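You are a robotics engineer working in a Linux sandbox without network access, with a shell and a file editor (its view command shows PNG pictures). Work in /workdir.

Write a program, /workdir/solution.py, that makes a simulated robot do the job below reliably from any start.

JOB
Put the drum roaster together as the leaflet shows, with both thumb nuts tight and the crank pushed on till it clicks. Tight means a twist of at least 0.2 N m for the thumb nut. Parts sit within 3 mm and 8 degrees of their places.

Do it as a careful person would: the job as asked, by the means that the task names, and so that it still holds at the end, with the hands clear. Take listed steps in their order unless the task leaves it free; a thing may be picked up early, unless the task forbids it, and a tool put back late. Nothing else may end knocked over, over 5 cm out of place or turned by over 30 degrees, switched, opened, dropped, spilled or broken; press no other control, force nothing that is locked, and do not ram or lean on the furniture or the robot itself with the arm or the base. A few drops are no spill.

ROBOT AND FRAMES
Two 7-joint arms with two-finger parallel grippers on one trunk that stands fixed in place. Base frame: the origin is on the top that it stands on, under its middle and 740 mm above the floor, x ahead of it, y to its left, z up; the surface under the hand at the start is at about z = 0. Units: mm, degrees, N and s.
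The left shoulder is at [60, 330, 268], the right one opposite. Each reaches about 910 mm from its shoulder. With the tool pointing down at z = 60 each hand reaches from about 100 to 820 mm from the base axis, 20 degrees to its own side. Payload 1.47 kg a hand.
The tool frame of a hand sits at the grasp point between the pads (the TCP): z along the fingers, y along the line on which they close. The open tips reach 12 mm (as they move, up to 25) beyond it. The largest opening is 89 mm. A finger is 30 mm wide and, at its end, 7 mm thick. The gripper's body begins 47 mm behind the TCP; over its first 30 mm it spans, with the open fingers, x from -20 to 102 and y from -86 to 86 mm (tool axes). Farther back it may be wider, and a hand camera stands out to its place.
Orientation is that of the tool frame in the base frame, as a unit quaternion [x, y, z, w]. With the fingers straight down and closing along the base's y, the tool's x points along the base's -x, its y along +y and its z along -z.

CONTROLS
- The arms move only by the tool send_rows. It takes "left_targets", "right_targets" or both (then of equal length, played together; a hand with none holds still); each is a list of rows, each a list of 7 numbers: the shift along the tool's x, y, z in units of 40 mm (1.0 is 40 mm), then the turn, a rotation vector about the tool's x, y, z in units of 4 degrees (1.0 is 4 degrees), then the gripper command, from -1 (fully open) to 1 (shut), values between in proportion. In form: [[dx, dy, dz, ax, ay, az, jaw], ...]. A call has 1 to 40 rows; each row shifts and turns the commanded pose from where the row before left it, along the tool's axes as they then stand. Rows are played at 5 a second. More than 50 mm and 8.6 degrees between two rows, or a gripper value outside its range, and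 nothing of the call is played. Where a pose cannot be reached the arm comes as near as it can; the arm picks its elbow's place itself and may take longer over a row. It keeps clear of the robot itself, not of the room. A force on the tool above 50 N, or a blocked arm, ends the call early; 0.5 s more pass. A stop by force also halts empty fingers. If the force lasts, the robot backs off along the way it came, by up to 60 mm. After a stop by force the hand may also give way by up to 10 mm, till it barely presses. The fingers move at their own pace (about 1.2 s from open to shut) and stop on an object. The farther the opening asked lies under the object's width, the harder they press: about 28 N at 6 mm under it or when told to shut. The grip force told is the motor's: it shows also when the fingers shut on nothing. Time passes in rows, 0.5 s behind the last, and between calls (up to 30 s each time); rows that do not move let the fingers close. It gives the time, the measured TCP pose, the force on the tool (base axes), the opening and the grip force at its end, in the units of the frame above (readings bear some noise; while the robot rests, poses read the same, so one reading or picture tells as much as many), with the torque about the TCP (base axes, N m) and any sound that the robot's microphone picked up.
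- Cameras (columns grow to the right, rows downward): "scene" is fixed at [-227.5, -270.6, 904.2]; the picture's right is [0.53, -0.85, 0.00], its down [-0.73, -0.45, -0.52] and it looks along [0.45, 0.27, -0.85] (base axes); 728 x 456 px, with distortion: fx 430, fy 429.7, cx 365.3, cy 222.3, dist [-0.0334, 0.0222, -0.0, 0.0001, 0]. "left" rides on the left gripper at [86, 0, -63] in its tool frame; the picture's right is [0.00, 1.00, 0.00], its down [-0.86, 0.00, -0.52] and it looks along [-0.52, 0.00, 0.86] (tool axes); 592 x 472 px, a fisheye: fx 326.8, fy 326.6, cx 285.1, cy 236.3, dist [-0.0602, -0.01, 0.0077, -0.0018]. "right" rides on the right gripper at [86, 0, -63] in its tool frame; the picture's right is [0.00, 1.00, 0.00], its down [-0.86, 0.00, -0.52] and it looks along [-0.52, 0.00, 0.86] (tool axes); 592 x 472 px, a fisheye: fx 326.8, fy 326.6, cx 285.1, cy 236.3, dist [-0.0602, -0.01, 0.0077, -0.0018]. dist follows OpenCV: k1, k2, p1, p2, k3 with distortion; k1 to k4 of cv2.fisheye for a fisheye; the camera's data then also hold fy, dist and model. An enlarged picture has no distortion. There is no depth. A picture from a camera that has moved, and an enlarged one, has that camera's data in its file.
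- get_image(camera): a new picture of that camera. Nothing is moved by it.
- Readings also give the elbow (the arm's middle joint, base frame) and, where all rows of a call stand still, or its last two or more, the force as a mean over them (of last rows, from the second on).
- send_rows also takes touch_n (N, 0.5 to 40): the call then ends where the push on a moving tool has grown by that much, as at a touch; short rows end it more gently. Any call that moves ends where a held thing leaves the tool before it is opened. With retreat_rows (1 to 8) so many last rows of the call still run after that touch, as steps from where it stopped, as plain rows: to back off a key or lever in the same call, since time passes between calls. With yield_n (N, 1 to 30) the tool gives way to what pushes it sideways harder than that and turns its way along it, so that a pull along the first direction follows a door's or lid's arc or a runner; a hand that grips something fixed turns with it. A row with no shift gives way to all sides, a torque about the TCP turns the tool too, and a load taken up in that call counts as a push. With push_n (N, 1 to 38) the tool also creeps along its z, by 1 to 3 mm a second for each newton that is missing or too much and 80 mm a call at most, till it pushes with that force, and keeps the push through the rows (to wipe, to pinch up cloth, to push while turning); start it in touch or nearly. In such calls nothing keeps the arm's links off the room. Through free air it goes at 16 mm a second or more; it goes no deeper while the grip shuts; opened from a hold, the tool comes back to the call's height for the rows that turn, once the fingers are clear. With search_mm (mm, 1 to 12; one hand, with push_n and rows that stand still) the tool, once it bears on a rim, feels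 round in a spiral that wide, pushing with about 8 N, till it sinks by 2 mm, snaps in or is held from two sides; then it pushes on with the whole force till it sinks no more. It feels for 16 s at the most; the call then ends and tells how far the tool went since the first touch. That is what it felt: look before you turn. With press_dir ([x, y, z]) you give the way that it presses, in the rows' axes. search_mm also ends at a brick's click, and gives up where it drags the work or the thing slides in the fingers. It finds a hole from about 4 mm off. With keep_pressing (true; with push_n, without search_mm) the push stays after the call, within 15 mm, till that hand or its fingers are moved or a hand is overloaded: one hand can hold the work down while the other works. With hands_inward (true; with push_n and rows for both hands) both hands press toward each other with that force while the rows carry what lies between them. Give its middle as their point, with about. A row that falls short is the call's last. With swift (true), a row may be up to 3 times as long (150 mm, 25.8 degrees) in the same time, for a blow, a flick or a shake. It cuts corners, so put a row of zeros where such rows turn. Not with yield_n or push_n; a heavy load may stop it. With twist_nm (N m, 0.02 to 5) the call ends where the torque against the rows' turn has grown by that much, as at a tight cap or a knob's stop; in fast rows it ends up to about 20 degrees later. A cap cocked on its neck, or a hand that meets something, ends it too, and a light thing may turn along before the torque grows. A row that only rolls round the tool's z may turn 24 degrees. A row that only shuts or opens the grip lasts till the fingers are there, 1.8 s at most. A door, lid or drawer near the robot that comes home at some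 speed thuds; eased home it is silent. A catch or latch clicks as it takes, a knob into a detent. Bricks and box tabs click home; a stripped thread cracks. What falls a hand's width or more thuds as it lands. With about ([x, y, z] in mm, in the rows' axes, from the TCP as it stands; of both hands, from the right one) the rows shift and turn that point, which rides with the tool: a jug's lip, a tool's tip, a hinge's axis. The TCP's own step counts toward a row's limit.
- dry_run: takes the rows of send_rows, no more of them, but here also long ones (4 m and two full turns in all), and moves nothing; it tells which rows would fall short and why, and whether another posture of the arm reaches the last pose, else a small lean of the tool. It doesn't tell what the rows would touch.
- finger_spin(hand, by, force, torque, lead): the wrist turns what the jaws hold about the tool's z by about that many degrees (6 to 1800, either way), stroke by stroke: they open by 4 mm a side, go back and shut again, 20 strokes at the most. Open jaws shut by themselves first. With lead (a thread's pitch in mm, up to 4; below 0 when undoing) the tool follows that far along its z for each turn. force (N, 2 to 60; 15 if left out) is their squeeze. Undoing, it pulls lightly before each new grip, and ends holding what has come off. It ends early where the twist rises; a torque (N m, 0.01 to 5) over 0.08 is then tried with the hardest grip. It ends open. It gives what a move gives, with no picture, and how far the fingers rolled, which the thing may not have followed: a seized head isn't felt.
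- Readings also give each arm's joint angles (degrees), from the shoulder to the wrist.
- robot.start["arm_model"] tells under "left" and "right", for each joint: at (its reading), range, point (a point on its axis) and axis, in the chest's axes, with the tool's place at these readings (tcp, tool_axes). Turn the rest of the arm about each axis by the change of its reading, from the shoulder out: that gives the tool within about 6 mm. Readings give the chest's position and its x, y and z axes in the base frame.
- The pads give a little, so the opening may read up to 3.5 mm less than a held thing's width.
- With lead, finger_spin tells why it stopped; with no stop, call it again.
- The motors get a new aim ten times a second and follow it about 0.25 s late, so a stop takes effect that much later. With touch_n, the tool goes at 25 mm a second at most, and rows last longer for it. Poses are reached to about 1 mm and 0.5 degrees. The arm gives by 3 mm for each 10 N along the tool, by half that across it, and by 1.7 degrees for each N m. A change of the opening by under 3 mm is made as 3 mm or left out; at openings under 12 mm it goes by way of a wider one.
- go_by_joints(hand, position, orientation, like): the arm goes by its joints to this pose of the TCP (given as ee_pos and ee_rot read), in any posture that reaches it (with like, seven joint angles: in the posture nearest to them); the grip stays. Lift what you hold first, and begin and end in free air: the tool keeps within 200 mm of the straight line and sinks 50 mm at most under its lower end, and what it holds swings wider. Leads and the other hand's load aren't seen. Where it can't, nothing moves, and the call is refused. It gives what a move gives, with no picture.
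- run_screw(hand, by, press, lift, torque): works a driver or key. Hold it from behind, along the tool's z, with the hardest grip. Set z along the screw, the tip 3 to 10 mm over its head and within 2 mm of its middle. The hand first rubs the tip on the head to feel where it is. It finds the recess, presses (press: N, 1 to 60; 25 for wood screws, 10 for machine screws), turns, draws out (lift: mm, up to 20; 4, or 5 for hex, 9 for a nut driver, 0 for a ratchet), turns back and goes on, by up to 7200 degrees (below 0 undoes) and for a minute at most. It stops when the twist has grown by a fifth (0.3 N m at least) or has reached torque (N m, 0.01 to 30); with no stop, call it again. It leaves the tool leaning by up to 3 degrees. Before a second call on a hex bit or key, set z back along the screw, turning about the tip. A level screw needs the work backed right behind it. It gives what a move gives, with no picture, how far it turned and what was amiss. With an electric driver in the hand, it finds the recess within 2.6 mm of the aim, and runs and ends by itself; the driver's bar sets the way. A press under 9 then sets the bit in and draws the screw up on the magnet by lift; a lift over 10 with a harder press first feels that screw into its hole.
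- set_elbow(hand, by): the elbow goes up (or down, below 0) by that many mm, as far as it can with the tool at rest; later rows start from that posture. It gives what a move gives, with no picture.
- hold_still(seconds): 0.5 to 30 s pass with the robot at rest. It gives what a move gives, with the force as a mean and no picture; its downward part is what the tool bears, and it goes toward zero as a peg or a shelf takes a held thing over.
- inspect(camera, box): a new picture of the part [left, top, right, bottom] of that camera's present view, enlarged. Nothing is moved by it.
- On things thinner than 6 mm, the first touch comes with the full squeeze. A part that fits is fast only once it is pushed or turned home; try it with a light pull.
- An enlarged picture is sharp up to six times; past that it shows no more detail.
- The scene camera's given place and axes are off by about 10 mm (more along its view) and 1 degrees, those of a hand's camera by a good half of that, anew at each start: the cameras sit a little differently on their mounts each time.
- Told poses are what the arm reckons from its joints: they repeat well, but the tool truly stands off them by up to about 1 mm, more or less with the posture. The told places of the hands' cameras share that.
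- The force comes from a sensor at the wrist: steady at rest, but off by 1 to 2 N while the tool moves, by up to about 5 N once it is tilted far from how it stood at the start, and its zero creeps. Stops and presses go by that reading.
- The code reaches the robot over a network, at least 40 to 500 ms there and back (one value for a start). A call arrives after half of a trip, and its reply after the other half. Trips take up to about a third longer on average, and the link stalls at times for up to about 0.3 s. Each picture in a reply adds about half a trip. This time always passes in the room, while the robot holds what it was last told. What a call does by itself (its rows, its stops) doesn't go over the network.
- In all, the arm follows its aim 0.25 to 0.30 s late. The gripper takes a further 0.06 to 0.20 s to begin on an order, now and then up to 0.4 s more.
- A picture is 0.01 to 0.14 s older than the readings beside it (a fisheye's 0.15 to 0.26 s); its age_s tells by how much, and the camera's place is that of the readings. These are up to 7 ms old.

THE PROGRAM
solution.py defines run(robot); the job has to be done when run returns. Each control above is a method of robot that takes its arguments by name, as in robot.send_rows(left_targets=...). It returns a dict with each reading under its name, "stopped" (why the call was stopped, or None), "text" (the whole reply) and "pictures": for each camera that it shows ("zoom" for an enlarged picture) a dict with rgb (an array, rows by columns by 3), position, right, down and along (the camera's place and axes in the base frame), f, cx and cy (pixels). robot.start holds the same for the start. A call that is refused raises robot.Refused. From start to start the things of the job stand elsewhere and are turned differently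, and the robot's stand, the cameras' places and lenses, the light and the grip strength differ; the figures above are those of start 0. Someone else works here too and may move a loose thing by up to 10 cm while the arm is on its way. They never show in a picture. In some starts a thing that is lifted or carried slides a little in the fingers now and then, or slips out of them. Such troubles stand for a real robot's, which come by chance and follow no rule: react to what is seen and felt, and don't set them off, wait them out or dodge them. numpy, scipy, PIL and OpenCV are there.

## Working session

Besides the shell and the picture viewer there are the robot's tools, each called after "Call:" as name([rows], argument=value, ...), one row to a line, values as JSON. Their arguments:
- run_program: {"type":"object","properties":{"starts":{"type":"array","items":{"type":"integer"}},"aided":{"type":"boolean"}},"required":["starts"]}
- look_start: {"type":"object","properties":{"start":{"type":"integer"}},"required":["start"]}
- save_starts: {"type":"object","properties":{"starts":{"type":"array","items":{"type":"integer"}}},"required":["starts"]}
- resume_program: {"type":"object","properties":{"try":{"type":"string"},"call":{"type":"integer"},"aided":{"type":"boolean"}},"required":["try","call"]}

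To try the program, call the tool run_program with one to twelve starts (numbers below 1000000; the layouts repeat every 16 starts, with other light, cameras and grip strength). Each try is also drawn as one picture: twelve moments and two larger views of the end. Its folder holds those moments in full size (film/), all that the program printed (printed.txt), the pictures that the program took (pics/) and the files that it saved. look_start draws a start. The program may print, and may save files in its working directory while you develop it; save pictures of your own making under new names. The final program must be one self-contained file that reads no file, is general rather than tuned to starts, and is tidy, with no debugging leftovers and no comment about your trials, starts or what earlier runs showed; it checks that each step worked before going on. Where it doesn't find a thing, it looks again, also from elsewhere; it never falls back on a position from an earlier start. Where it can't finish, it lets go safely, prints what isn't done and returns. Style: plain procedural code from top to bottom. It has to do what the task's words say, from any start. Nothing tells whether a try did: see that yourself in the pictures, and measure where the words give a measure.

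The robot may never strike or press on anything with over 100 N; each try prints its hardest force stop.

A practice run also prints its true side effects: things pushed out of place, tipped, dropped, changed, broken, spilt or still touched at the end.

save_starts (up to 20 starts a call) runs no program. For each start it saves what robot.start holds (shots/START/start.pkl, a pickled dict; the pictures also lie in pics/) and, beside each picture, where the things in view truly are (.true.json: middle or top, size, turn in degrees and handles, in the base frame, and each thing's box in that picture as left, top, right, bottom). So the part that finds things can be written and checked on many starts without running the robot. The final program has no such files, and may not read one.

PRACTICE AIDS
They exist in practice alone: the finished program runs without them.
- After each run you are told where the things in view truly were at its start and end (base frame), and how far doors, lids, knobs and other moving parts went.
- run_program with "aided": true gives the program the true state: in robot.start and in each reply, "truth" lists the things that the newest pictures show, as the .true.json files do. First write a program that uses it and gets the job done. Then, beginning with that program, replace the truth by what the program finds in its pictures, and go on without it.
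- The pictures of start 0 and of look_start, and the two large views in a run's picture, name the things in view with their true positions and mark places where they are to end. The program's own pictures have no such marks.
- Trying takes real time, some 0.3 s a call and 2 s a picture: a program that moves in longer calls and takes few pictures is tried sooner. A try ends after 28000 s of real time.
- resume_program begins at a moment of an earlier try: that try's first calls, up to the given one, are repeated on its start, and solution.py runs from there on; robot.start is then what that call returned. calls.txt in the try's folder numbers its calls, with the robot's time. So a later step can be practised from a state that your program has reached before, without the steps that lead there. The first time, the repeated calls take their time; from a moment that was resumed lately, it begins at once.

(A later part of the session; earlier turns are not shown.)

```bash
cd /workdir && cat src/b_vision.py src/c_detect.py
```

```text
# ---------------------------------------------------------------- cameras

def make_view(picture, hand):
    """A picture with the told pose of its camera and the state of the hand."""
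    told = frame(picture["position"])
    told[:3, :3] = Rotation.from_matrix(np.array([picture["right"], picture["down"], picture["along"]]).T).as_matrix()
    return dict(picture, hand=hand, told=told, tool=tool_pose(hand), opening=opening_of(hand))


def camera_pose(view):
    return view["told"] @ state["mount"][view["hand"]]


def project(view, points):
    camera = camera_pose(view)
    local = (points - camera[:3, 3]) @ camera[:3, :3]
    if view.get("model") != "fisheye":
        return local[..., :2] / np.maximum(local[..., 2:], 1e-3) * view["f"] + [view["cx"], view["cy"]]
    radius = np.linalg.norm(local[..., :2], axis=-1) + 1e-9
    angle = np.minimum(np.arctan2(radius, local[..., 2]), 1.4)
    bent = angle * np.polyval([*view["dist"][::-1], 1], angle ** 2)
    return local[..., :2] * (bent / radius)[..., None] * [view["f"], view["fy"]] + [view["cx"], view["cy"]]


def in_picture(view, pixels):
    height, width = view["rgb"].shape[:2]
    inside = ((pixels > 4) & (pixels < [width - 5, height - 5])).all(-1)
    if view.get("model") == "fisheye":
        inside &= np.linalg.norm(pixels - [view["cx"], view["cy"]], axis=-1) < 0.92 * view["f"]
    return inside


def sample(image, pixels):
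    pixels = np.clip(pixels, -10, 2000).astype(np.float32)
    return cv2.remap(image, pixels[..., 0], pixels[..., 1], cv2.INTER_LINEAR, borderMode=cv2.BORDER_REPLICATE)


def unobstructed(view):
    """Per pixel, whether the camera sees past its own hand."""
    if "free" not in view:
        view["free"] = np.ones(view["rgb"].shape[:2], np.uint8)
        for limits in finger_boxes(view["opening"]) + BODY_BOXES[:1]:
            points = transform(view["tool"], box(*limits, 8)["edges"][:, :3])
            cv2.fillConvexPoly(view["free"], cv2.convexHull(project(view, points).astype(np.int32)), 0)
        view["free"] = cv2.erode(view["free"], np.ones((21, 21)))
    return view["free"]


def wide_view(hand):
    return make_view(state["robot"].get_image(camera=hand)["pictures"][hand], hand)


def close_view(hand, points, margin=10):
    """An enlarged picture of the given points, with a margin in mm."""
    lens = state["lens"][hand]
    now = dict(lens, told=tool_pose(hand) @ inverse(lens["tool"]) @ lens["told"])
    pixels = project(now, np.asarray(points, float))
    pad = margin * lens["f"] / np.linalg.norm(np.mean(points, 0) - now["told"][:3, 3])
    limit = np.array(lens["rgb"].shape[1::-1]) - 1
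    low = np.clip(pixels.min(0) - pad, 0, limit - 60)
    high = np.clip(pixels.max(0) + pad, low + 60, limit)
    reply = state["robot"].inspect(camera=hand, box=[int(v) for v in (*low, *high)])
    return make_view(reply["pictures"]["zoom"], hand)


# ---------------------------------------------------------------- fitting shapes to pictures

def tones(view):
    if "tones" not in view:
        view["tones"] = cv2.GaussianBlur(np.sqrt(view["rgb"].astype(np.float32) + 8) * 20, (0, 0), 0.8)
    return view["tones"]


def outline(form, pose, view, blockers=()):
    """The points of a shape's edges that a view shows, their edge normals in it, and its pixels per mm."""
    eye = camera_pose(view)[:3, 3]
    local_eye = transform(inverse(pose), eye)
    centre, axis, (radius, slope, side) = form["rounds"][:, :3], form["rounds"][:, 3:6], form["rounds"][:, 6:].T
    height = ((local_eye - centre) * axis).sum(1)
    toward = local_eye - centre - height[:, None] * axis
    reach = np.linalg.norm(toward, axis=1) + 1e-9
    cosine = np.clip((radius + slope * height) / reach, -1, 1)
    outward = (cosine[:, None] * toward + (side * np.sqrt(1 - cosine ** 2))[:, None] * np.cross(axis, toward))
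    outward /= reach[:, None]
    points = np.r_[form["edges"][:, :3], centre + radius[:, None] * outward]
    tangents = np.r_[form["edges"][:, 3:], axis + slope[:, None] * outward]
    world = transform(pose, points)
    pixels = project(view, world)
    along = project(view, transform(pose, points + 0.1 * tangents)) - pixels
    length = np.linalg.norm(along, axis=1)
    scale = view["f"] / np.linalg.norm(world - eye, axis=1)
    keep = np.flatnonzero(in_picture(view, pixels) & (length > 0.02 * scale))
    keep = keep[~hidden(form["solids"], points[keep], local_eye)]
    keep = keep[~hidden(finger_solids(view["tool"], view["opening"]) + list(blockers), world[keep], eye)]
    return points[keep], (along[keep] / length[keep, None]) @ [[0, 1], [-1, 0]], scale[keep]


def edges_across(view, pixels, normals, reach):
    """Offsets (pixels) and strengths (0 to 1) of the picture's edges along each normal."""
    steps = np.arange(-reach - 3, reach + 4, dtype=float)
    paths = pixels[:, None] + steps[None, :, None] * normals[:, None]
    sideways = (normals @ [[0, 1], [-1, 0]])[:, None]
    profile = sum(sample(tones(view), paths + k * sideways) for k in (-2, 0, 2)) / 3
    slope = np.linalg.norm(profile[:, 2:] - profile[:, :-2], axis=2) / 2
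    before, peak, after = slope[:, :-2], slope[:, 1:-1], slope[:, 2:]
    is_edge = (peak >= before) & (peak > after) & (peak > 2) & (peak > 0.15 * peak.max(1, keepdims=True))
    offsets = steps[2:-2] + 0.5 * (before - after) / np.minimum(before - 2 * peak + after, -1e-6)
    return np.where(is_edge, offsets, 1e3), np.where(is_edge, np.minimum(peak / 12, 1), 0)


def fit(kind, pose, views, freedom, reaches=(3, 1.5, 0.8, 0.5), blockers=(), pivot=None):
    """Refine a pose so that the shape's edges meet those in the views.

    freedom holds the expected errors along and about the axes of the pivot (the pose itself if left out).
    Returns the pose and the share of the edge points that found an edge.
    """
    pivot = pose if pivot is None else pivot
    relative, prior, change = inverse(pivot) @ pose, np.asarray(freedom, float) ** -2, np.zeros(6)
    for reach in reaches:
        slopes, offsets, strengths, pixel_sizes = [], [], [], []
        poses = [pivot @ twist(change + nudge) @ relative for nudge in np.r_[np.zeros((1, 6)), 0.01 * np.eye(6)]]
        for view in views:
            points, normals, scale = outline(SHAPES[kind], poses[0], view, blockers)
            if len(points) < 5:
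                continue
            pixels = np.array([project(view, transform(p, points)) for p in poses])
            slopes.append(((pixels[1:] - pixels[0]) * normals).sum(2).T / 0.01 / scale[:, None])
            offset, strength = edges_across(view, pixels[0], normals, int(max(2, reach * scale.mean())) + 1)
            offsets.append(offset / scale[:, None])
            strengths.append(strength)
            pixel_sizes.append(1 / scale)
        if sum(len(s) for s in slopes) < 15:
            return pose, 0.0
        width = max(o.shape[1] for o in offsets)
        offsets, strengths = [np.concatenate([np.pad(a, ((0, 0), (0, width - a.shape[1]))) for a in arrays])
                              for arrays in (offsets, strengths)]
        slopes, pixel_sizes = np.concatenate(slopes), np.concatenate(pixel_sizes)
        rows, move = np.arange(len(slopes)), np.zeros(6)
        for tolerance in np.geomspace(reach, reach / 3, 7):
            spread = np.hypot(tolerance, 0.6 * pixel_sizes)
            weights = strengths * np.exp(-0.5 * ((offsets - (slopes @ move)[:, None]) / spread[:, None]) ** 2)
            best = weights.argmax(1)
            weight = weights[rows, best]
            weighted = slopes.T * (0.2 * weight / spread ** 2)
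            move = np.linalg.solve(weighted @ slopes + np.diag(prior), weighted @ offsets[rows, best] - prior * change)
        change += move
    return pivot @ twist(change) @ relative, float(weight.mean())


def edge_field(view, blur):
    """Per pixel, how clearly an edge runs there and which way (as the doubled angle)."""
    smooth = cv2.GaussianBlur(tones(view), (0, 0), max(0.5, blur / 3))
    gx, gy = (cv2.Sobel(smooth, cv2.CV_32F, dx, 1 - dx) / 8 for dx in (1, 0))
    xx, yy, xy = (np.einsum("ijk,ijk->ij", a, b) for a, b in ((gx, gx), (gy, gy), (gx, gy)))
    return cv2.GaussianBlur(np.dstack([xx - yy, 2 * xy]) / (xx + yy + 16)[..., None], (0, 0), max(blur, 0.7))


def match(kind, pose, views, shifts, turns, blockers=(), pivot=None):
    """The best of a grid of shifts along the pivot's axes and turns about its z."""
    pivot = pose if pivot is None else pivot
    grid = np.array(list(itertools.product(*shifts)), float) @ pivot[:3, :3].T
    step = max(ticks[1] - ticks[0] for ticks in shifts[:2] if len(ticks) > 1)
    fields = [edge_field(view, 0.4 * step * view["f"] / gap(camera_pose(view), pose)[0]) for view in views]
    best = (-np.inf, pose)
    for turn in turns:
        turned_pose = pivot @ frame(rz=turn) @ inverse(pivot) @ pose
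        total = np.zeros(len(grid))
        for view, edges in zip(views, fields):
            points, normals, _ = outline(SHAPES[kind], turned_pose, view, blockers)
            if len(points) < 5:
                continue
            few = np.linspace(0, len(points) - 1, min(len(points), 250)).astype(int)
            pixels = project(view, transform(turned_pose, points[few]) + grid[:, None])
            field = sample(edges, pixels) * in_picture(view, pixels)[..., None]
            nx, ny = normals[few].T
            total += (field * np.c_[nx * nx - ny * ny, 2 * nx * ny]).sum(2).mean(1) * len(points)
        if total.max() > best[0]:
            best = (total.max(), shifted(turned_pose, grid[total.argmax()]))
    return best[1]


# ---------------------------------------------------------------- finding things on the bench
# Pictures are projected onto level planes. A thing's top face shows true to shape on the plane at its
# own height, where a template of its edges and of its contrast with the bench's colour picks it out.

COLOURS = {"stand": "brass", "leaflet": "any", "drum": "any", "screen": "steel", "pan": "steel", "burner": "brass",
           "crank": "red", "cap": "brass", "nut": "steel", "ring": "black"}
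PATCHES = {"stand": block(-35, 35, -56, -40, 0, 1), "leaflet": block(-210, 210, 0, 16, 0, 1)}


def has_heading(thing):
    return thing["kind"] not in ("burner", "ring", "nut") or abs(thing["pose"][2, 2]) < 0.7


def grounded(kind, pose):
    """The pose raised or lowered till the shape touches the bench."""
    heights = points_of({"kind": kind, "pose": pose})[:, 2]
    return raised(pose, -heights.min()) if len(heights) else pose


def rest(kind, level, least, step, tilt=0, spin=0, hole=0, lift=0):
    """A way to lie: the level that shows it, the least score of its template, and the turns to try."""
    lying = {"kind": kind, "pose": raised(grounded(kind, frame(ry=-tilt) @ frame(rz=spin)), lift)}
    period = 180 if kind in ("pan", "cap", "drum") and tilt != 90 else 360
    turns = np.arange(0, period, step) if has_heading(lying) else [0]
    return lying | {"level": level, "least": least, "turns": turns, "tilt": tilt, "spin": spin, "hole": hole}


STAND = rest("stand", PLATE, 0, 3, lift=PLATE) | {"turns": span(30, 3) - 90}
LEAFLET = rest("leaflet", 0, 0.6, 1) | {"turns": span(35, 1) - 90}
RESTS = {  # first the way in which each part is laid out, then those in which it may land when it falls
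    "drum": [rest("drum", DRUM_REST, 0.45, 5, lift=DRUM_REST - 45), rest("drum", 45, 0.45, 5)],
    "screen": [rest("screen", 95, 0.95, 3), rest("screen", 3, 0.6, 3, 90, 90), rest("screen", 25, 0.6, 3, 90, -90)],
    "pan": [rest("pan", 18, 1.0, 4), rest("pan", 18, 1.0, 4, 180), rest("pan", 109, 0.6, 4, 90),
            rest("pan", 57, 0.6, 4, 90, 90)],
    "burner": [rest("burner", 30, 0.65, 6, hole=11), rest("burner", 21, 0.3, 6, 90), rest("burner", 41, 0.65, 6, 180)],
    "crank": [rest("crank", 11, 0.33, 6), rest("crank", 11, 0.33, 6, 180), rest("crank", 7, 0.33, 6, 90)],
    "cap": [rest("cap", 14, 0.85, 6), rest("cap", 14, 0.7, 6, 180), rest("cap", 16, 0.7, 6, 90),
            rest("cap", 54, 0.7, 6, 90, 90)],
    "nut": [rest("nut", 14, 0.95, 10, hole=3), rest("nut", 10, 0.8, 10, 180, hole=3), rest("nut", 14, 0.2, 10, 90)],
    "ring": [rest("ring", 18, 0.65, 10, hole=13.5), rest("ring", 18, 0.65, 10, 180, hole=12), rest("ring", 17, 0.25, 10, 90)],
}


def ramp(value, start, end):
    return np.clip((value - start) / (end - start), 0, 1).astype(np.float32)


def colour_map(view, colour):
    """Per pixel, how far it has a colour (0 to 1). Colours are judged against that of the bare bench."""
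    if "colours" not in view:
        rgb = cv2.GaussianBlur(view["rgb"].astype(np.float32), (0, 0), 0.6) + 8
        ratio, lit = np.log(rgb[..., 0] / rgb[..., 1]), rgb[..., 1] > 35
        bench = np.median(rgb[lit & (ratio < np.percentile(ratio[lit], 8) + 0.12)], 0)
        red, green, blue = np.log(rgb / bench).transpose(2, 0, 1)
        warm, yellow = red - green, green - blue
        covered = ramp(warm, 0.14, 0.34)
        maps = {"any": covered, "bare": 1 - covered, "black": ramp(green, -0.3, -0.7), "red": ramp(warm, 0.55, 0.8),
                "steel": covered * ramp(green, -0.5, -0.2) * ramp(yellow, 0.4, 0.2) * ramp(warm, 1.0, 0.8),
                "brass": covered * np.maximum(ramp(yellow, 0.2, 0.5), 0.7 * ramp(rgb[..., 0], 235, 255))}
        view["colours"] = {name: np.uint8(255 * share) for name, share in maps.items()}
    return view["colours"][colour] / np.float32(255)


def level_grid(area, level, cell):
    xs, ys = np.meshgrid(np.arange(area[0], area[1], cell), np.arange(area[2], area[3], cell), indexing="ij")
    return np.stack([xs, ys, np.full(xs.shape, level)], -1).astype(np.float32)


def top_view(views, area, level, colour):
    """Edge directions (as doubled angles) and a colour on a level plane, in cells of 2 mm; and which were seen."""
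    grid = level_grid(area, level, 2)
    total, weights = np.zeros(grid.shape, np.float32), np.full(grid.shape[:2], 1e-9, np.float32)
    for view in views:
        pixels = project(view, grid).astype(np.float32)
        eye = camera_pose(view)[:3, 3]
        rays = np.linalg.norm(grid - eye, axis=2)
        seen = in_picture(view, pixels) & (sample(unobstructed(view), pixels) > 0.5) & (rays < 2.2 * (eye[2] - level))
        fine = sample(tones(view), cv2.resize(pixels, None, fx=2, fy=2))
        gx, gy = (cv2.Sobel(fine, cv2.CV_32F, 1 - d, d) / 8 for d in (1, 0))
        xx, yy, xy = (np.einsum("ijk,ijk->ij", a, b) for a, b in ((gx, gx), (gy, gy), (gx, gy)))
        field = cv2.resize(np.dstack([xx - yy, 2 * xy]) / (xx + yy + 40)[..., None], grid.shape[1::-1],
                           interpolation=cv2.INTER_AREA)
        weight = seen * (eye[2] - level) ** 2 / rays ** 4 * 1e5
        total += np.dstack([field, sample(colour_map(view, colour), pixels)]) * weight[..., None]
        weights += weight
    return total / weights[..., None], weights > 1e-6


def templates(lying):
    """For each turn of a resting thing, weights for the edge directions and the colour on its level."""
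    kind, pose = lying["kind"], lying["pose"]
    points, tangents = points_of(lying), SHAPES[kind]["edges"][:, 3:] @ pose[:3, :3].T
    half = int(np.linalg.norm(points[:, :2], axis=1).max(initial=212 * (kind == "leaflet")) / 2) + 7
    used = (abs(points[:, 2] - lying["level"] - 2.2) < 4.55) & (abs(tangents[:, 2]) < 0.1)
    fine, coarse = (level_grid((-2 * half, 2 * half + 1) * 2, -1, cell) for cell in (1, 2))
    solids = solids_at(PATCHES.get(kind, SHAPES[kind]), pose)
    covered = np.array([hidden(solids, row, 1e6 * AXES[2]) for row in fine])
    covered &= np.linalg.norm(fine[..., :2], axis=2) >= lying["hole"]
    depth = np.where(covered, distance_transform_edt(covered) - 0.5, 0.5 - distance_transform_edt(~covered))
    for turn in lying["turns"]:
        spin = frame(rz=turn)
        local = transform(inverse(spin), coarse)
        inside = sample(depth, local[..., 1::-1] + 2 * half)
        core, halo = np.clip(inside + 0.5, 0, 1), (inside < -2) & (inside > -10)
        if kind == "leaflet":
            halo &= local[..., 1] < 12
        pattern = np.zeros((*inside.shape, 3), np.float32)
        pattern[..., 2] = core / core.sum() - halo / halo.sum()
        cells = np.rint(transform(spin, points[used])[:, :2] / 2).astype(int) + half
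        tx, ty = transform(spin, tangents[used])[:, :2].T
        np.add.at(pattern, tuple(cells.T), np.c_[ty * ty - tx * tx, -2 * tx * ty, 0 * tx] / max(len(cells), 1))
        yield pattern


def candidates(lying, views, area, count):
    """The poses in an area where a thing may rest in the given way, best first, with their scores."""
    patterns = list(templates(lying))
    half = len(patterns[0]) // 2
    padded = np.add(area, np.array([-2, 2, -2, 2]) * half)
    field, known = top_view(views, padded, lying["level"], COLOURS[lying["kind"]])
    best, best_turn = -1.0, 0.0
    for turn, pattern in zip(lying["turns"], patterns):
        score = cv2.matchTemplate(field, pattern, cv2.TM_CCORR)
        best, best_turn = np.maximum(best, score), np.where(score > best, turn, best_turn)
    best[~known[half:-half, half:-half]] = -1
    found = []
    for _ in range(count):
        i, j = np.unravel_index(best.argmax(), best.shape)
        place = frame((area[0] + 2 * i, area[2] + 2 * j, 0), rz=best_turn[i, j])
        found.append((place @ lying["pose"], float(best[i, j])))
        cv2.circle(best, (int(j), int(i)), max(10, half // 2), -1, -1)
    return found


def clearest(views, point, blockers, count):
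    """The views that show a place best: from near and from above."""
    def merit(view):
        eye, pixel = camera_pose(view)[:3, 3], project(view, point[None, None])
        seen = in_picture(view, pixel).all() and sample(unobstructed(view), pixel).all()
        blocked = hidden(blockers, point[None], eye)[0]
        return seen * (1 - 0.9 * blocked) * (eye[2] - point[2]) / np.sum((eye - point) ** 2)
    return sorted(views, key=merit, reverse=True)[:count]


def on_bench(thing, views, slack, blockers):
    """Refine the pose of a resting thing, within slack mm. Returns it with its support."""
    kind, pose, turning = thing["kind"], thing["pose"], has_heading(thing)
    shifts = span(slack, 1.5), span(slack, 1.5), [0]
    pose = match(kind, pose, views, shifts, span(1.5 * slack * turning, 3), blockers, frame(middle_of(thing)))
    lean = 3 if kind == "crank" else 0.2
    return fit(kind, pose, views, (3, 3, 0.5, lean, lean, 3 if turning else 0.01), blockers=blockers,
               pivot=frame(middle_of(thing)))


def overlaps(thing, others):
    middle = middle_of(thing)
    inner = np.maximum(middle + (points_of(thing) - middle) * (0.8, 0.8, 0.5), (-np.inf, -np.inf, PLATE + 1))
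    return (distances([solid for o in others for solid in solids_of(o)], inner) < 0).mean() > 0.15


def floor_at(point, solids):
    """The height of the bench at a point, or of something low that lies there."""
    levels = np.arange(0.5, 14)
    inside = distances(solids, np.array([(*point[:2], level) for level in levels])) < 0
    return 0.0 if inside[-1] else levels[inside].max(initial=-0.5) + 0.5


def identify(rests, views, area, least_support):
    """The things in an area that rest in one of the given ways, likeliest first, apart from the known ones."""
    blockers = [solid for thing in state["things"] for solid in solids_of(thing)]
    found, things = [], []
    for lying in rests:
        for pose, score in candidates(lying, views, area, 6):
            thing = {"kind": lying["kind"], "pose": pose}
            thing["pose"] = raised(pose, floor_at(middle_of(thing), blockers) * (thing["kind"] != "drum"))
            if score < lying["least"] or overlaps(thing, state["things"]):
                continue
            best = clearest(views, np.r_[middle_of(thing)[:2], lying["level"]], blockers, 4)
            pose, support = on_bench(thing, best, 6, blockers)
            print("   ", thing["kind"], lying["tilt"], untwist(pose).round(1), round(score, 2), round(support, 2))  # dev
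            if support > least_support:
                found.append((support * (1 + score), thing | {"pose": right_way_round(thing["kind"], pose, best)}))
    for _, thing in sorted(found, key=lambda item: -item[0]):
        if not overlaps(thing, things) and all(np.linalg.norm(middle_of(thing) - middle_of(o)) > 20 for o in things):
            things.append(thing)
    return things


def right_way_round(kind, pose, views):
    """The drum's ends differ only in the spline. A fallen screen's look alike, so it is taken to have just tipped."""
    if kind == "drum":
        return max(pose, pose @ frame(rz=180), key=lambda p: fit("spline", p, views, [0.3] * 6, (1.5, 0.8))[1])
    if kind == "screen" and abs(pose[2, 2]) < 0.7:
        return min(pose, pose @ frame((0, 0, 94.7), ry=180), key=lambda p: gap(p, state["last seen"]["pose"])[1])
    return pose


def evidence_for(kind, pose, surplus, views, blockers):
    """How many edge points speak for a pose beyond chance, given by how much its support exceeds that of chance."""
    return surplus * sum(len(outline(SHAPES[kind], pose, view, blockers)[0]) for view in views)


def fit_leaning(thing, views, blockers):
    """Refine the pose of a thing that may lean on something. Returns it with the evidence for it."""
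    pose, support = fit(thing["kind"], thing["pose"], views, (3, 3, 4, 8, 8, 4), (5, 3, 3, 1.5, 0.8, 0.5), blockers,
                        frame(middle_of(thing)))
    return pose, evidence_for(thing["kind"], pose, support - 0.36, views, blockers)


def recognise(kind, point, views):
    """How a part lies near a point on the bench, from close views. Returns its pose with the evidence for it."""
    blockers = [solid for thing in state["things"] for solid in solids_of(thing)
                if distances([solid], point[None]) < 200]
    found, shifts = [], (span(18, 2), span(18, 2), [0])
    for lying in RESTS[kind]:
        place = (point - middle_of(lying)) * (1, 1, 0) + (0, 0, floor_at(point, blockers) * (kind != "drum"))
        for turns in np.array_split(lying["turns"], 1 + lying["turns"][-1] // 45):
            thing = {"kind": kind, "pose": shifted(lying["pose"], place)}
            thing["pose"] = match(kind, thing["pose"], views, shifts, turns, blockers, frame(middle_of(thing)))
            thing["pose"], support = on_bench(thing, views, 4, blockers)
            found += [(thing["pose"], evidence_for(kind, thing["pose"], support - 0.3, views, blockers)),
                      fit_leaning(thing, views, blockers)]
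    found = [(pose, evidence) for pose, evidence in found if grounded(kind, pose)[2, 3] < pose[2, 3] + 2
             and not overlaps({"kind": kind, "pose": pose}, state["things"])]
    pose, evidence = max(found, key=lambda item: item[1], default=(frame(point), 0))
    return right_way_round(kind, pose, views), evidence


def recognise_perched(seated, height, views, blockers):
    """How a part lies askew on its seat, up to a height above it. Returns its pose with the evidence for it."""
    kind, pivot, found = seated["kind"], frame(middle_of(seated), rz=heading(seated["pose"])), []
    shifts, turns = (span(12, 2.4), span(12, 2.4), np.arange(0, height, 2.4)), span(40 * has_heading(seated), 10)
    for rx, ry in itertools.product(span(30, 15), repeat=2):
        askew = pivot @ frame(rx=rx, ry=ry) @ inverse(pivot) @ seated["pose"]
        pose = match(kind, askew, views, shifts, turns, blockers, pivot)
        found.append(fit_leaning({"kind": kind, "pose": pose}, views, blockers))
    return max(found, key=lambda item: item[1])
```

```bash
cd /workdir && cat src/e_survey.py dev_wrap.py build.sh h.py ev.sh lg.sh ok.py; ls
```

```text
# ---------------------------------------------------------------- getting to know the bench

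def find_stand():
    """The stand's rough pose, from the first pictures or else from new ones."""
    for hand in (None, *HANDS):
        if hand and look_at(hand, (340, side_of(hand) * 80, 0), 450, (180, 120, 240), (15, 0)):
            state["views"].append(wide_view(hand))
        found = []
        for view in state["views"]:
            for pose, _ in candidates(STAND, [view], (150, 560, -400, 400), 3):
                pose = match("stand", pose, [view], (span(4, 2), span(4, 2), span(12, 4)), span(2, 2))
                found.append(fit("stand", pose, [view], (4, 4, 6, 1, 1, 2), reaches=(4, 2, 1.2)))
        pose, support = max(found, key=lambda item: item[1])
        print("stand", [round(s, 2) for _, s in found])  # dev
        if support > 0.4:
            return frame((*pose[:2, 3], PLATE), rz=heading(pose))
    raise Trouble("the stand is nowhere to be seen")


def find_room(views):
    """Note the leaflet, and put walls where the bare bench ends behind and to the right of the stand."""
    stand = state["stand"]["pose"]
    state["things"] = [thing for thing in state["things"] if thing["kind"] != "leaflet"]
    x, y = stand[:2, 3]
    pose, score = candidates(LEAFLET, views, (x + 60, x + 320, y - 250, y + 250), 1)[0]
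    if score > LEAFLET["least"]:
        state["things"].append({"kind": "leaflet", "pose": pose})
    local = level_grid((0, 900, -300, 700), -PLATE, 5)
    bare = np.zeros(local.shape[:2], np.float32)
    for view in views:
        pixels = project(view, transform(stand, local))
        seen = sample(colour_map(view, "bare") * unobstructed(view), pixels) * in_picture(view, pixels)
        bare = np.maximum(bare, seen)
    bare = cv2.morphologyEx(np.uint8(bare > 0.7), cv2.MORPH_OPEN, np.ones((7, 7))) > 0
    right, back = local[bare.sum(1) > 12, 0, 0].max(initial=300), local[0, bare.sum(0) > 12, 1].max(initial=200)
    state["walls"] = [np.array([plane]) @ inverse(stand) for plane in ((-1, 0, 0, right - 10), (0, -1, 0, back - 10))]
    print("walls", right, back, "leaflet", pose[:2, 3], heading(pose), score)  # dev


def calibrate(hand):
    """Find how a hand's camera truly sits, by looking at the stand from all sides."""
    stand, sightings = state["stand"], []
    bearing = bearing_of(hand, stand["pose"][:3, 3])
    for yaw, lean in ((50, 30), (60, -5), (140, 10), (215, 28), (300, 10), (260, 0), (100, 20)):
        yaws = bearing + side_of(hand) * yaw + np.array([0, 20, -20])
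        if len(sightings) == 5 or not look_at(hand, raised(stand["pose"], 55)[:3, 3], 320, yaws, (lean, 20)):
            continue
        state["views"].append(wide_view(hand))
        view = close_view(hand, points_of(stand), 20)
        pose = match("stand", stand["pose"], [view], (span(20, 2.5), span(20, 2.5), span(15, 5)), span(2, 2))
        pose, support = fit("stand", pose, [view], (4, 4, 6, 1, 1, 2), reaches=(5, 3, 1.5, 0.8, 0.6))
        print(hand, "cal", yaw, untwist(pose).round(2), round(support, 2))  # dev
        if support > 0.4:
            sightings.append((view, inverse(camera_pose(view)) @ pose))
    if len(sightings) < 3:
        raise Trouble(f"the {hand} camera could not be calibrated")

    def errors(values):
        back = inverse(frame(values[6:9], rz=values[9]) @ frame((0, 0, 50)))
        misfits = [untwist(back @ view["told"] @ twist(values[:6]) @ seen @ frame((0, 0, 50)))
                   for view, seen in sightings]
        return np.r_[(misfits / np.array([0.2, 0.2, 0.3, 0.07, 0.07, 0.05])).ravel(),
                     values[:6] / (6, 6, 10, 0.7, 0.7, 0.7), (values[8] - PLATE) / 0.7]

    result = least_squares(errors, np.r_[np.zeros(6), stand["pose"][:3, 3], heading(stand["pose"])], loss="soft_l1")
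    print(hand, "mount", result.x.round(2), "worst", abs(result.fun).max().round(1))  # dev
    state["mount"][hand] = twist(result.x[:6])
    stand["pose"] = stand[hand] = frame(result.x[6:9], rz=result.x[9])


def sweep(hand):
    """Wide views of a hand's half of the bench, back to the robot's feet."""
    for x, y, yaw in ((150, 90, 180), (130, 200, 135), (230, 400, 180)):
        side = side_of(hand)
        if look_at(hand, (x, side * y, 0), 400, -side * yaw + np.array([0, 30, -30, 60, -60]), (15, 0, 30)):
            state["views"].append(wide_view(hand))


def kit_area():
    x, y = state["stand"]["pose"][:2, 3]
    return -60, x + 260, y - 540, y + 500


def take_stock(views):
    """Note the parts as they are laid out."""
    for kind, rests in RESTS.items():
        found = identify(rests[:1], views, kit_area(), 0.22 if kind == "drum" else 0.3)
        state["things"] += found[:2 if kind in ("cap", "nut") else 1]
        state["things"] += [{"kind": "drum rest", "pose": raised(drum["pose"], -DRUM_REST)}
                            for drum in loose("drum") if kind == "drum"]


def loose(kind):
    return [thing for thing in state["things"] if thing["kind"] == kind and not thing.get("seated")]


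def forget(thing):
    state["things"] = [known for known in state["things"] if known is not thing]
    state["last seen"] = thing


def map_clutter(views):
    """Narrow down where unknown things may be: a place is free as far down as bare bench was seen through it.

    Returns the heights that are left once the known things are taken out.
    """
    grid = level_grid(ROOM, 0, 10)
    for view in views:
        bare = colour_map(view, "bare") * unobstructed(view)
        for level in range(0, state["heights"].max(), 10):
            pixels = project(view, grid + (0, 0, level + 10))
            seen_through = in_picture(view, pixels) & (sample(bare, pixels) > 0.7)
            state["heights"][seen_through & (state["heights"] > level)] = level
    heights, shoulders = state["heights"].copy(), [state["arms"][hand]["shoulder"][:2] for hand in HANDS]
    heights[(grid[..., 0] < 70) | (np.linalg.norm(grid[..., None, :2] - shoulders, axis=3).min(2) < 150)] = 0
    for thing in state["things"]:
        level = middle_of(thing)[2] if toppled(thing) else thing["pose"][2, 3]
        heights[distances(solids_of(thing), grid.reshape(-1, 3) + (0, 0, level)).reshape(heights.shape) < 30] = 0
    state["clutter"] = np.uint8(10 * distance_transform_edt(np.arange(0, 450, 10) >= heights[..., None]).clip(0, 25))
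    return heights


def views_of(point, distance, points=None):
    """Pictures of a place from two sides: wide ones, or enlarged ones of the given points."""
    views = []
    for hand in sorted(HANDS, key=lambda h: abs(np.linalg.norm((point - state["arms"][h]["shoulder"])[:2]) - 380)):
        if len(views) < 2 and attempt(park, other(hand)):
            for yaw in (120, 240):
                yaws = bearing_of(hand, point) + yaw + np.array([0, 30, -30, 55, -55])
                if any(look_at(hand, point, distance + more, yaws, (20, 0, 35)) for more in (0, 90)):
                    views.append(wide_view(hand) if points is None else close_view(hand, points, 20))
    return views


def examine(kind, point):
    """Look closely whether a part lies at a point, and note how. Tells whether it does."""
    size = np.ptp(SHAPES[kind]["edges"][:, :3], axis=0).max() / 2
    views = views_of(point, 240, point + size * np.r_[AXES, -AXES])
    pose, evidence = recognise(kind, point, views)
    print("examine", kind, point.round(), upward({"pose": pose}), round(angle_between(pose[:3, :3] @ upward({"pose": pose}), AXES[2])), round(evidence))  # dev
    if evidence > 25:
        state["things"].append({"kind": kind, "pose": pose})
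        map_clutter([])
    return evidence > 25


def search_for(kind):
    """Look for a missing part: first where it was last seen, then all over the bench."""
    last, examined = middle_of(state["last seen"]) * (1, 1, 0), []
    spots = level_grid(np.add(kit_area(), (190, 0, 130, 0)), 0, 260).reshape(-1, 3)
    for spot in [last] + sorted(spots, key=lambda spot: np.linalg.norm(spot - last)):
        views = views_of(spot, 360)
        area = np.repeat(spot[:2].round(), 2) + (-250, 250, -250, 250)
        map_clutter(views)
        for point in map(middle_of, identify(RESTS[kind], views, area, 0.22)[:3]):
            if all(np.linalg.norm(point - before) > 20 for before in examined):
                examined.append(point)
                if examine(kind, point):
                    return
    state["vain searches"] += 1
    raise Trouble(f"the {kind} is nowhere to be seen")


def begin(robot):
    note(robot.start)
    state.update(robot=robot, things=[], walls=[], tried=[], plan=None, jaw=dict.fromkeys(HANDS, -1.0),
                 clutter=np.full((1, 1, 1), 250), heights=np.full(level_grid(ROOM, 0, 10).shape[:2], 270),
                 mount=dict.fromkeys(HANDS, frame()), arms={hand: arm_model(robot.start, hand) for hand in HANDS},
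                 lens={hand: make_view(robot.start["pictures"][hand], hand) for hand in HANDS})
    state["views"], state["vain searches"] = list(state["lens"].values()), 0
    state["stand"] = state["last seen"] = {"kind": "stand", "pose": find_stand()}
    state["things"].append(state["stand"])
    find_room(state["views"])
    for hand in HANDS:
        park(other(hand))
        calibrate(hand)
        sweep(hand)
    find_room(state["views"])
    take_stock(state["views"])
    state["heights"] = map_clutter(state["views"])


# ---- dev only
import pickle, time, traceback, builtins, os
np.set_printoptions(precision=2, suppress=True, linewidth=200)
LOG = open("log.txt", "w")
VIEWS, SNAPS = [], {}
def print(*a, **k):
    builtins.print("[%d %.0f]" % (CALLS[0], state.get("reading", {}).get("time", 0)), *a, **k, file=LOG, flush=True)
CALLS = [0, None]
KNOWN, HELD = [], {}
def watch(truth):
    plan = state.get("plan")
    for t in truth:
        c = np.array(t["centre"])
        if plan and plan.get("held") and t["name"].endswith(plan["thing"]["kind"]) and c[2] > t["size"][2] / 2 + 5 - 50 * (plan["thing"]["kind"] == "drum"):
            rel = np.r_[transform(inverse(tool_pose(plan["hand"])), c), t["tilt"]]
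            if np.linalg.norm(rel[:3]) < 110 and (HELD.get("plan") is not plan or abs(rel - HELD["rel"])[:3].max() > 3.2) and not any(np.linalg.norm(c - p) < 2.5 for n, p, k in KNOWN):
                print("HELD" if HELD.get("plan") is plan else "  held", t["name"], rel.round(1), c)
                HELD.update(plan=plan, rel=rel)
            continue
        if not any(n == t["name"] and np.linalg.norm(c - p) < 2.5 and abs(t["tilt"] - k) < 4 for n, p, k in KNOWN):
            if sum(n == t["name"] for n, p, k in KNOWN) >= 1 + (t["name"].split()[-1] in ("cap", "nut", "leaflet")):
                print("TRUTH", t["name"], t["centre"], t["yaw"], t["tilt"])
            KNOWN.append((t["name"], c, t["tilt"]))
class Spy:
    def __init__(self, robot):
        self.r, self.start, self.Refused = robot, robot.start, robot.Refused
    def __getattr__(self, name):
        def call(**k):
            try:
                r = getattr(self.r, name)(**k)
            except self.Refused as e:
                print("  !", name, "refused", e, k.get("position"), k.get("like")); raise
            CALLS[0] += 1
            if r.get("truth"):
                CALLS[1] = r["truth"]
                if "left_ee_pos" in r:
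                    state["reading"] = r
                watch(r["truth"])
            h = k.get("hand") or ("left" if "left_targets" in k else "right")
            if name not in ("get_image", "inspect", "dry_run"):
                extra = [l[:250] for l in r["text"].split("\n") if not l.startswith(("time:", "left_", "right_", "chest", "head pan")) and "joints allow" not in l]
                print("   .", name[:4], h[0], len(k.get(h + "_targets", [])), {a: b for a, b in k.items() if a not in (h + "_targets", "hand", "position", "orientation", "like")} or "",
                      r[h + "_ee_pos"], "F", r[h + "_wrist_force"], "T", r[h + "_torque"], "w", r[h + "_grip_width"], np.round(r[h + "_joint angles"]).astype(int) if name[0] in "gf" else "",
                      np.round(k["like"]).astype(int) if "like" in k else "", *[e.replace("the force on the tool changed by as much as was asked; the commanded pose now lies on the row's line, as far along as the tool got", "touch") for e in extra])
            return r
        return call
_make_view = make_view
def make_view(picture, hand):
    v = _make_view(picture, hand)
    v["id"] = len(VIEWS)
    VIEWS.append(dict(v, call=CALLS[0], truth=CALLS[1], rgb=cv2.imencode(".png", v["rgb"], [cv2.IMWRITE_PNG_COMPRESSION, 1])[1]))
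    return v
def snapshot():
    keep = {k: v for k, v in state.items() if k not in ("robot", "views", "lens", "reading")}
    keep["reading"] = {k: v for k, v in state["reading"].items() if k != "pictures"}
    keep["view ids"] = [v["id"] for v in state["views"]]
    SNAPS[CALLS[0]] = pickle.dumps(keep)
    print("SNAP")
_begin = begin
def begin(robot):
    if not RESUME:
        return _begin(robot)
    d = pickle.load(open("/workdir/runs/%s/pics.pkl" % RESUME[0], "rb"))
    CALLS[0] = RESUME[1]
    SNAPS.update({c: s for c, s in d["snaps"].items() if c <= RESUME[1]})
    for v in d["views"]:
        if v["call"] <= RESUME[1]:
            VIEWS.append(v)
    full = lambda v: dict(v, rgb=cv2.imdecode(v["rgb"], 1))
    state.update(pickle.loads(d["snaps"][RESUME[1]]))
    state.update(robot=robot, views=[full(VIEWS[i]) for i in state["view ids"]], lens={v["hand"]: full(v) for v in VIEWS[:2]})
    if "left_ee_pos" in robot.start:
        note(robot.start)
_run = run
def run(robot):
    try:
        _run(Spy(robot))
    except Exception:
        traceback.print_exc(limit=-2); print(traceback.format_exc())
    snapshot()
    pickle.dump(dict(views=VIEWS, snaps=SNAPS), open("pics.pkl", "wb"))
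#!/bin/bash
# build.sh [extra file] ; FINAL=1 leaves out the dev wrapper
cd /workdir
python - "$@" <<'P'
import glob,sys,os
parts=[open(f).read().strip('\n') for f in sorted(glob.glob('src/[a-y]_*.py'))]+[open(f).read().strip('\n') for f in sys.argv[1:]]
s='\n\n\n'.join(parts)+'\n'
if os.environ.get('FINAL'): s='\n'.join(l for l in s.split('\n') if not l.endswith('# dev'))
else: s+=open('dev_wrap.py').read()+'RESUME = %r\n'%((os.environ['R'].split(':')[0],int(os.environ['R'].split(':')[1])) if os.environ.get('R') else None,)
open('solution.py','w').write(s); compile(s,'solution.py','exec'); print(len(s.split('\n')),'lines')
P
import pickle,sys,time,glob,os
for f in sorted(glob.glob('/workdir/src/[a-y]_*.py')): exec(compile(open(f).read(),f,'exec'))
from sheet import sheet
from lay import truth
np.set_printoptions(precision=2,suppress=True,linewidth=200)
state['mount']={h:np.eye(4) for h in HANDS}
if 'tool_pose' not in globals():
    def tool_pose(h):
        r=state['reading']; T=frame(r[h+'_ee_pos']); T[:3,:3]=Rotation.from_quat(r[h+'_ee_rot']).as_matrix(); return T
    def opening_of(h): return state['reading'][h+'_grip_width']
def draw(view,kind,pose,im=None,col=(255,0,0),blockers=()):
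    im=view['rgb'].copy() if im is None else im
    pts,n,sc=outline(SHAPES[kind],pose,view,blockers)
    for u in project(view,transform(pose,pts)): cv2.circle(im,(int(u[0]*16),int(u[1]*16)),10,col,-1,cv2.LINE_AA,4)
    return im
def start_views(s):
    state['reading']=pickle.load(open(f'/workdir/shots/{s}/start.pkl','rb'))
    return [make_view(state['reading']['pictures'][h],h) for h in HANDS]
def load(run,start='*',call=None):
    d=pickle.load(open(glob.glob(f'/workdir/runs/{run:03d}_start{start}/pics.pkl')[0],'rb'))
    for v in d['views']: v['rgb']=cv2.imdecode(v['rgb'],1)
    if 'snaps' in d:
        state.update(pickle.loads(d['snaps'][max(c for c in d['snaps'] if call is None or c<=call)])); state['views']=[d['views'][i] for i in state['view ids']]
    else:
        state.update(d['state']); state['reading']=d['reading']
    state['lens']={v['hand']:v for v in d['views'][:2]}
    return d['views']
def show(V,calls,cols=3,scale=0.7,out='/workdir/v/a.png'):
    ims=[]
    for v in V:
        if v['call'] in calls:
            im=v['rgb'].copy(); cv2.putText(im,str(v['call']),(5,25),0,.8,(255,255,0),2); ims.append(im)
    sheet(ims,cols,out,scale)
#!/bin/bash
# notable events of a run
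for d in runs/$1_start${2:-*}/; do echo "== $d inspected $(grep -c ' inspect ' $d/log.txt)"; grep -E "Trouble|DROP|GIVEUP|refused|Error|examine|on seat|Not done|crack" $d/log.txt | sed -E 's/  +/ /g; s/Trouble: //; s/the (left|right) hand (did not get through|was stopped): stopped.*left the tool.*/SLIP \2/; s/(found no way there).*/\1/' | cut -c1-${W:-110} | head -${N:-30}; done
#!/bin/bash
# lg.sh run start from to
awk -v a=$3 -v b=$4 '{c=substr($1,2)+0; if(c>=a&&c<=b) print}' runs/$1_start$2/log.txt | sed 's/  */ /g' | cut -c1-${W:-150}
# end state of each start of a run, judged from the logs
import sys,glob,re
for d in sorted(glob.glob(f'runs/{sys.argv[1]}_start*/')):
    t=open(d+'log.txt').read()
    print(d[5:-1],'NOT DONE' if 'Not done' in t else 'CRASH' if 'Traceback' in t else 'done','lifts',t.count('PLAN'),'troubles',t.count('Trouble'),'leant',re.findall(r'leant on.*?N',t)[:2],'snap',t.count('heard: snap'))
build.sh
cases.pkl
data.py
dev_wrap.py
dr.py
ed.py
ev.sh
ex.pkl
ex.py
exr0.pkl
exr1.pkl
fitter.py
geo.py
h.py
lay.py
lg.sh
lib0.py
lint.py
m1.py
m2.py
m3.py
m4.py
mkcases.py
mkex.py
ok.py
old_route.py
pics
runs
sheet.py
shots
show.py
solution.py
src
src_v1
src_v2
src_v3
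start0
t1.py
t10.py
t11.py
t12.py
t13.py
t14.py
t15.py
t16.py
t17.py
t18.py
t19.py
t2.py
t20.py
t3.py
t4.py
t5.py
t6.py
t7.py
t8.py
t9.py
v
x1.py
x2.py
x_drag.py
x_drop.py
x_slip.py
x_topple.py
```

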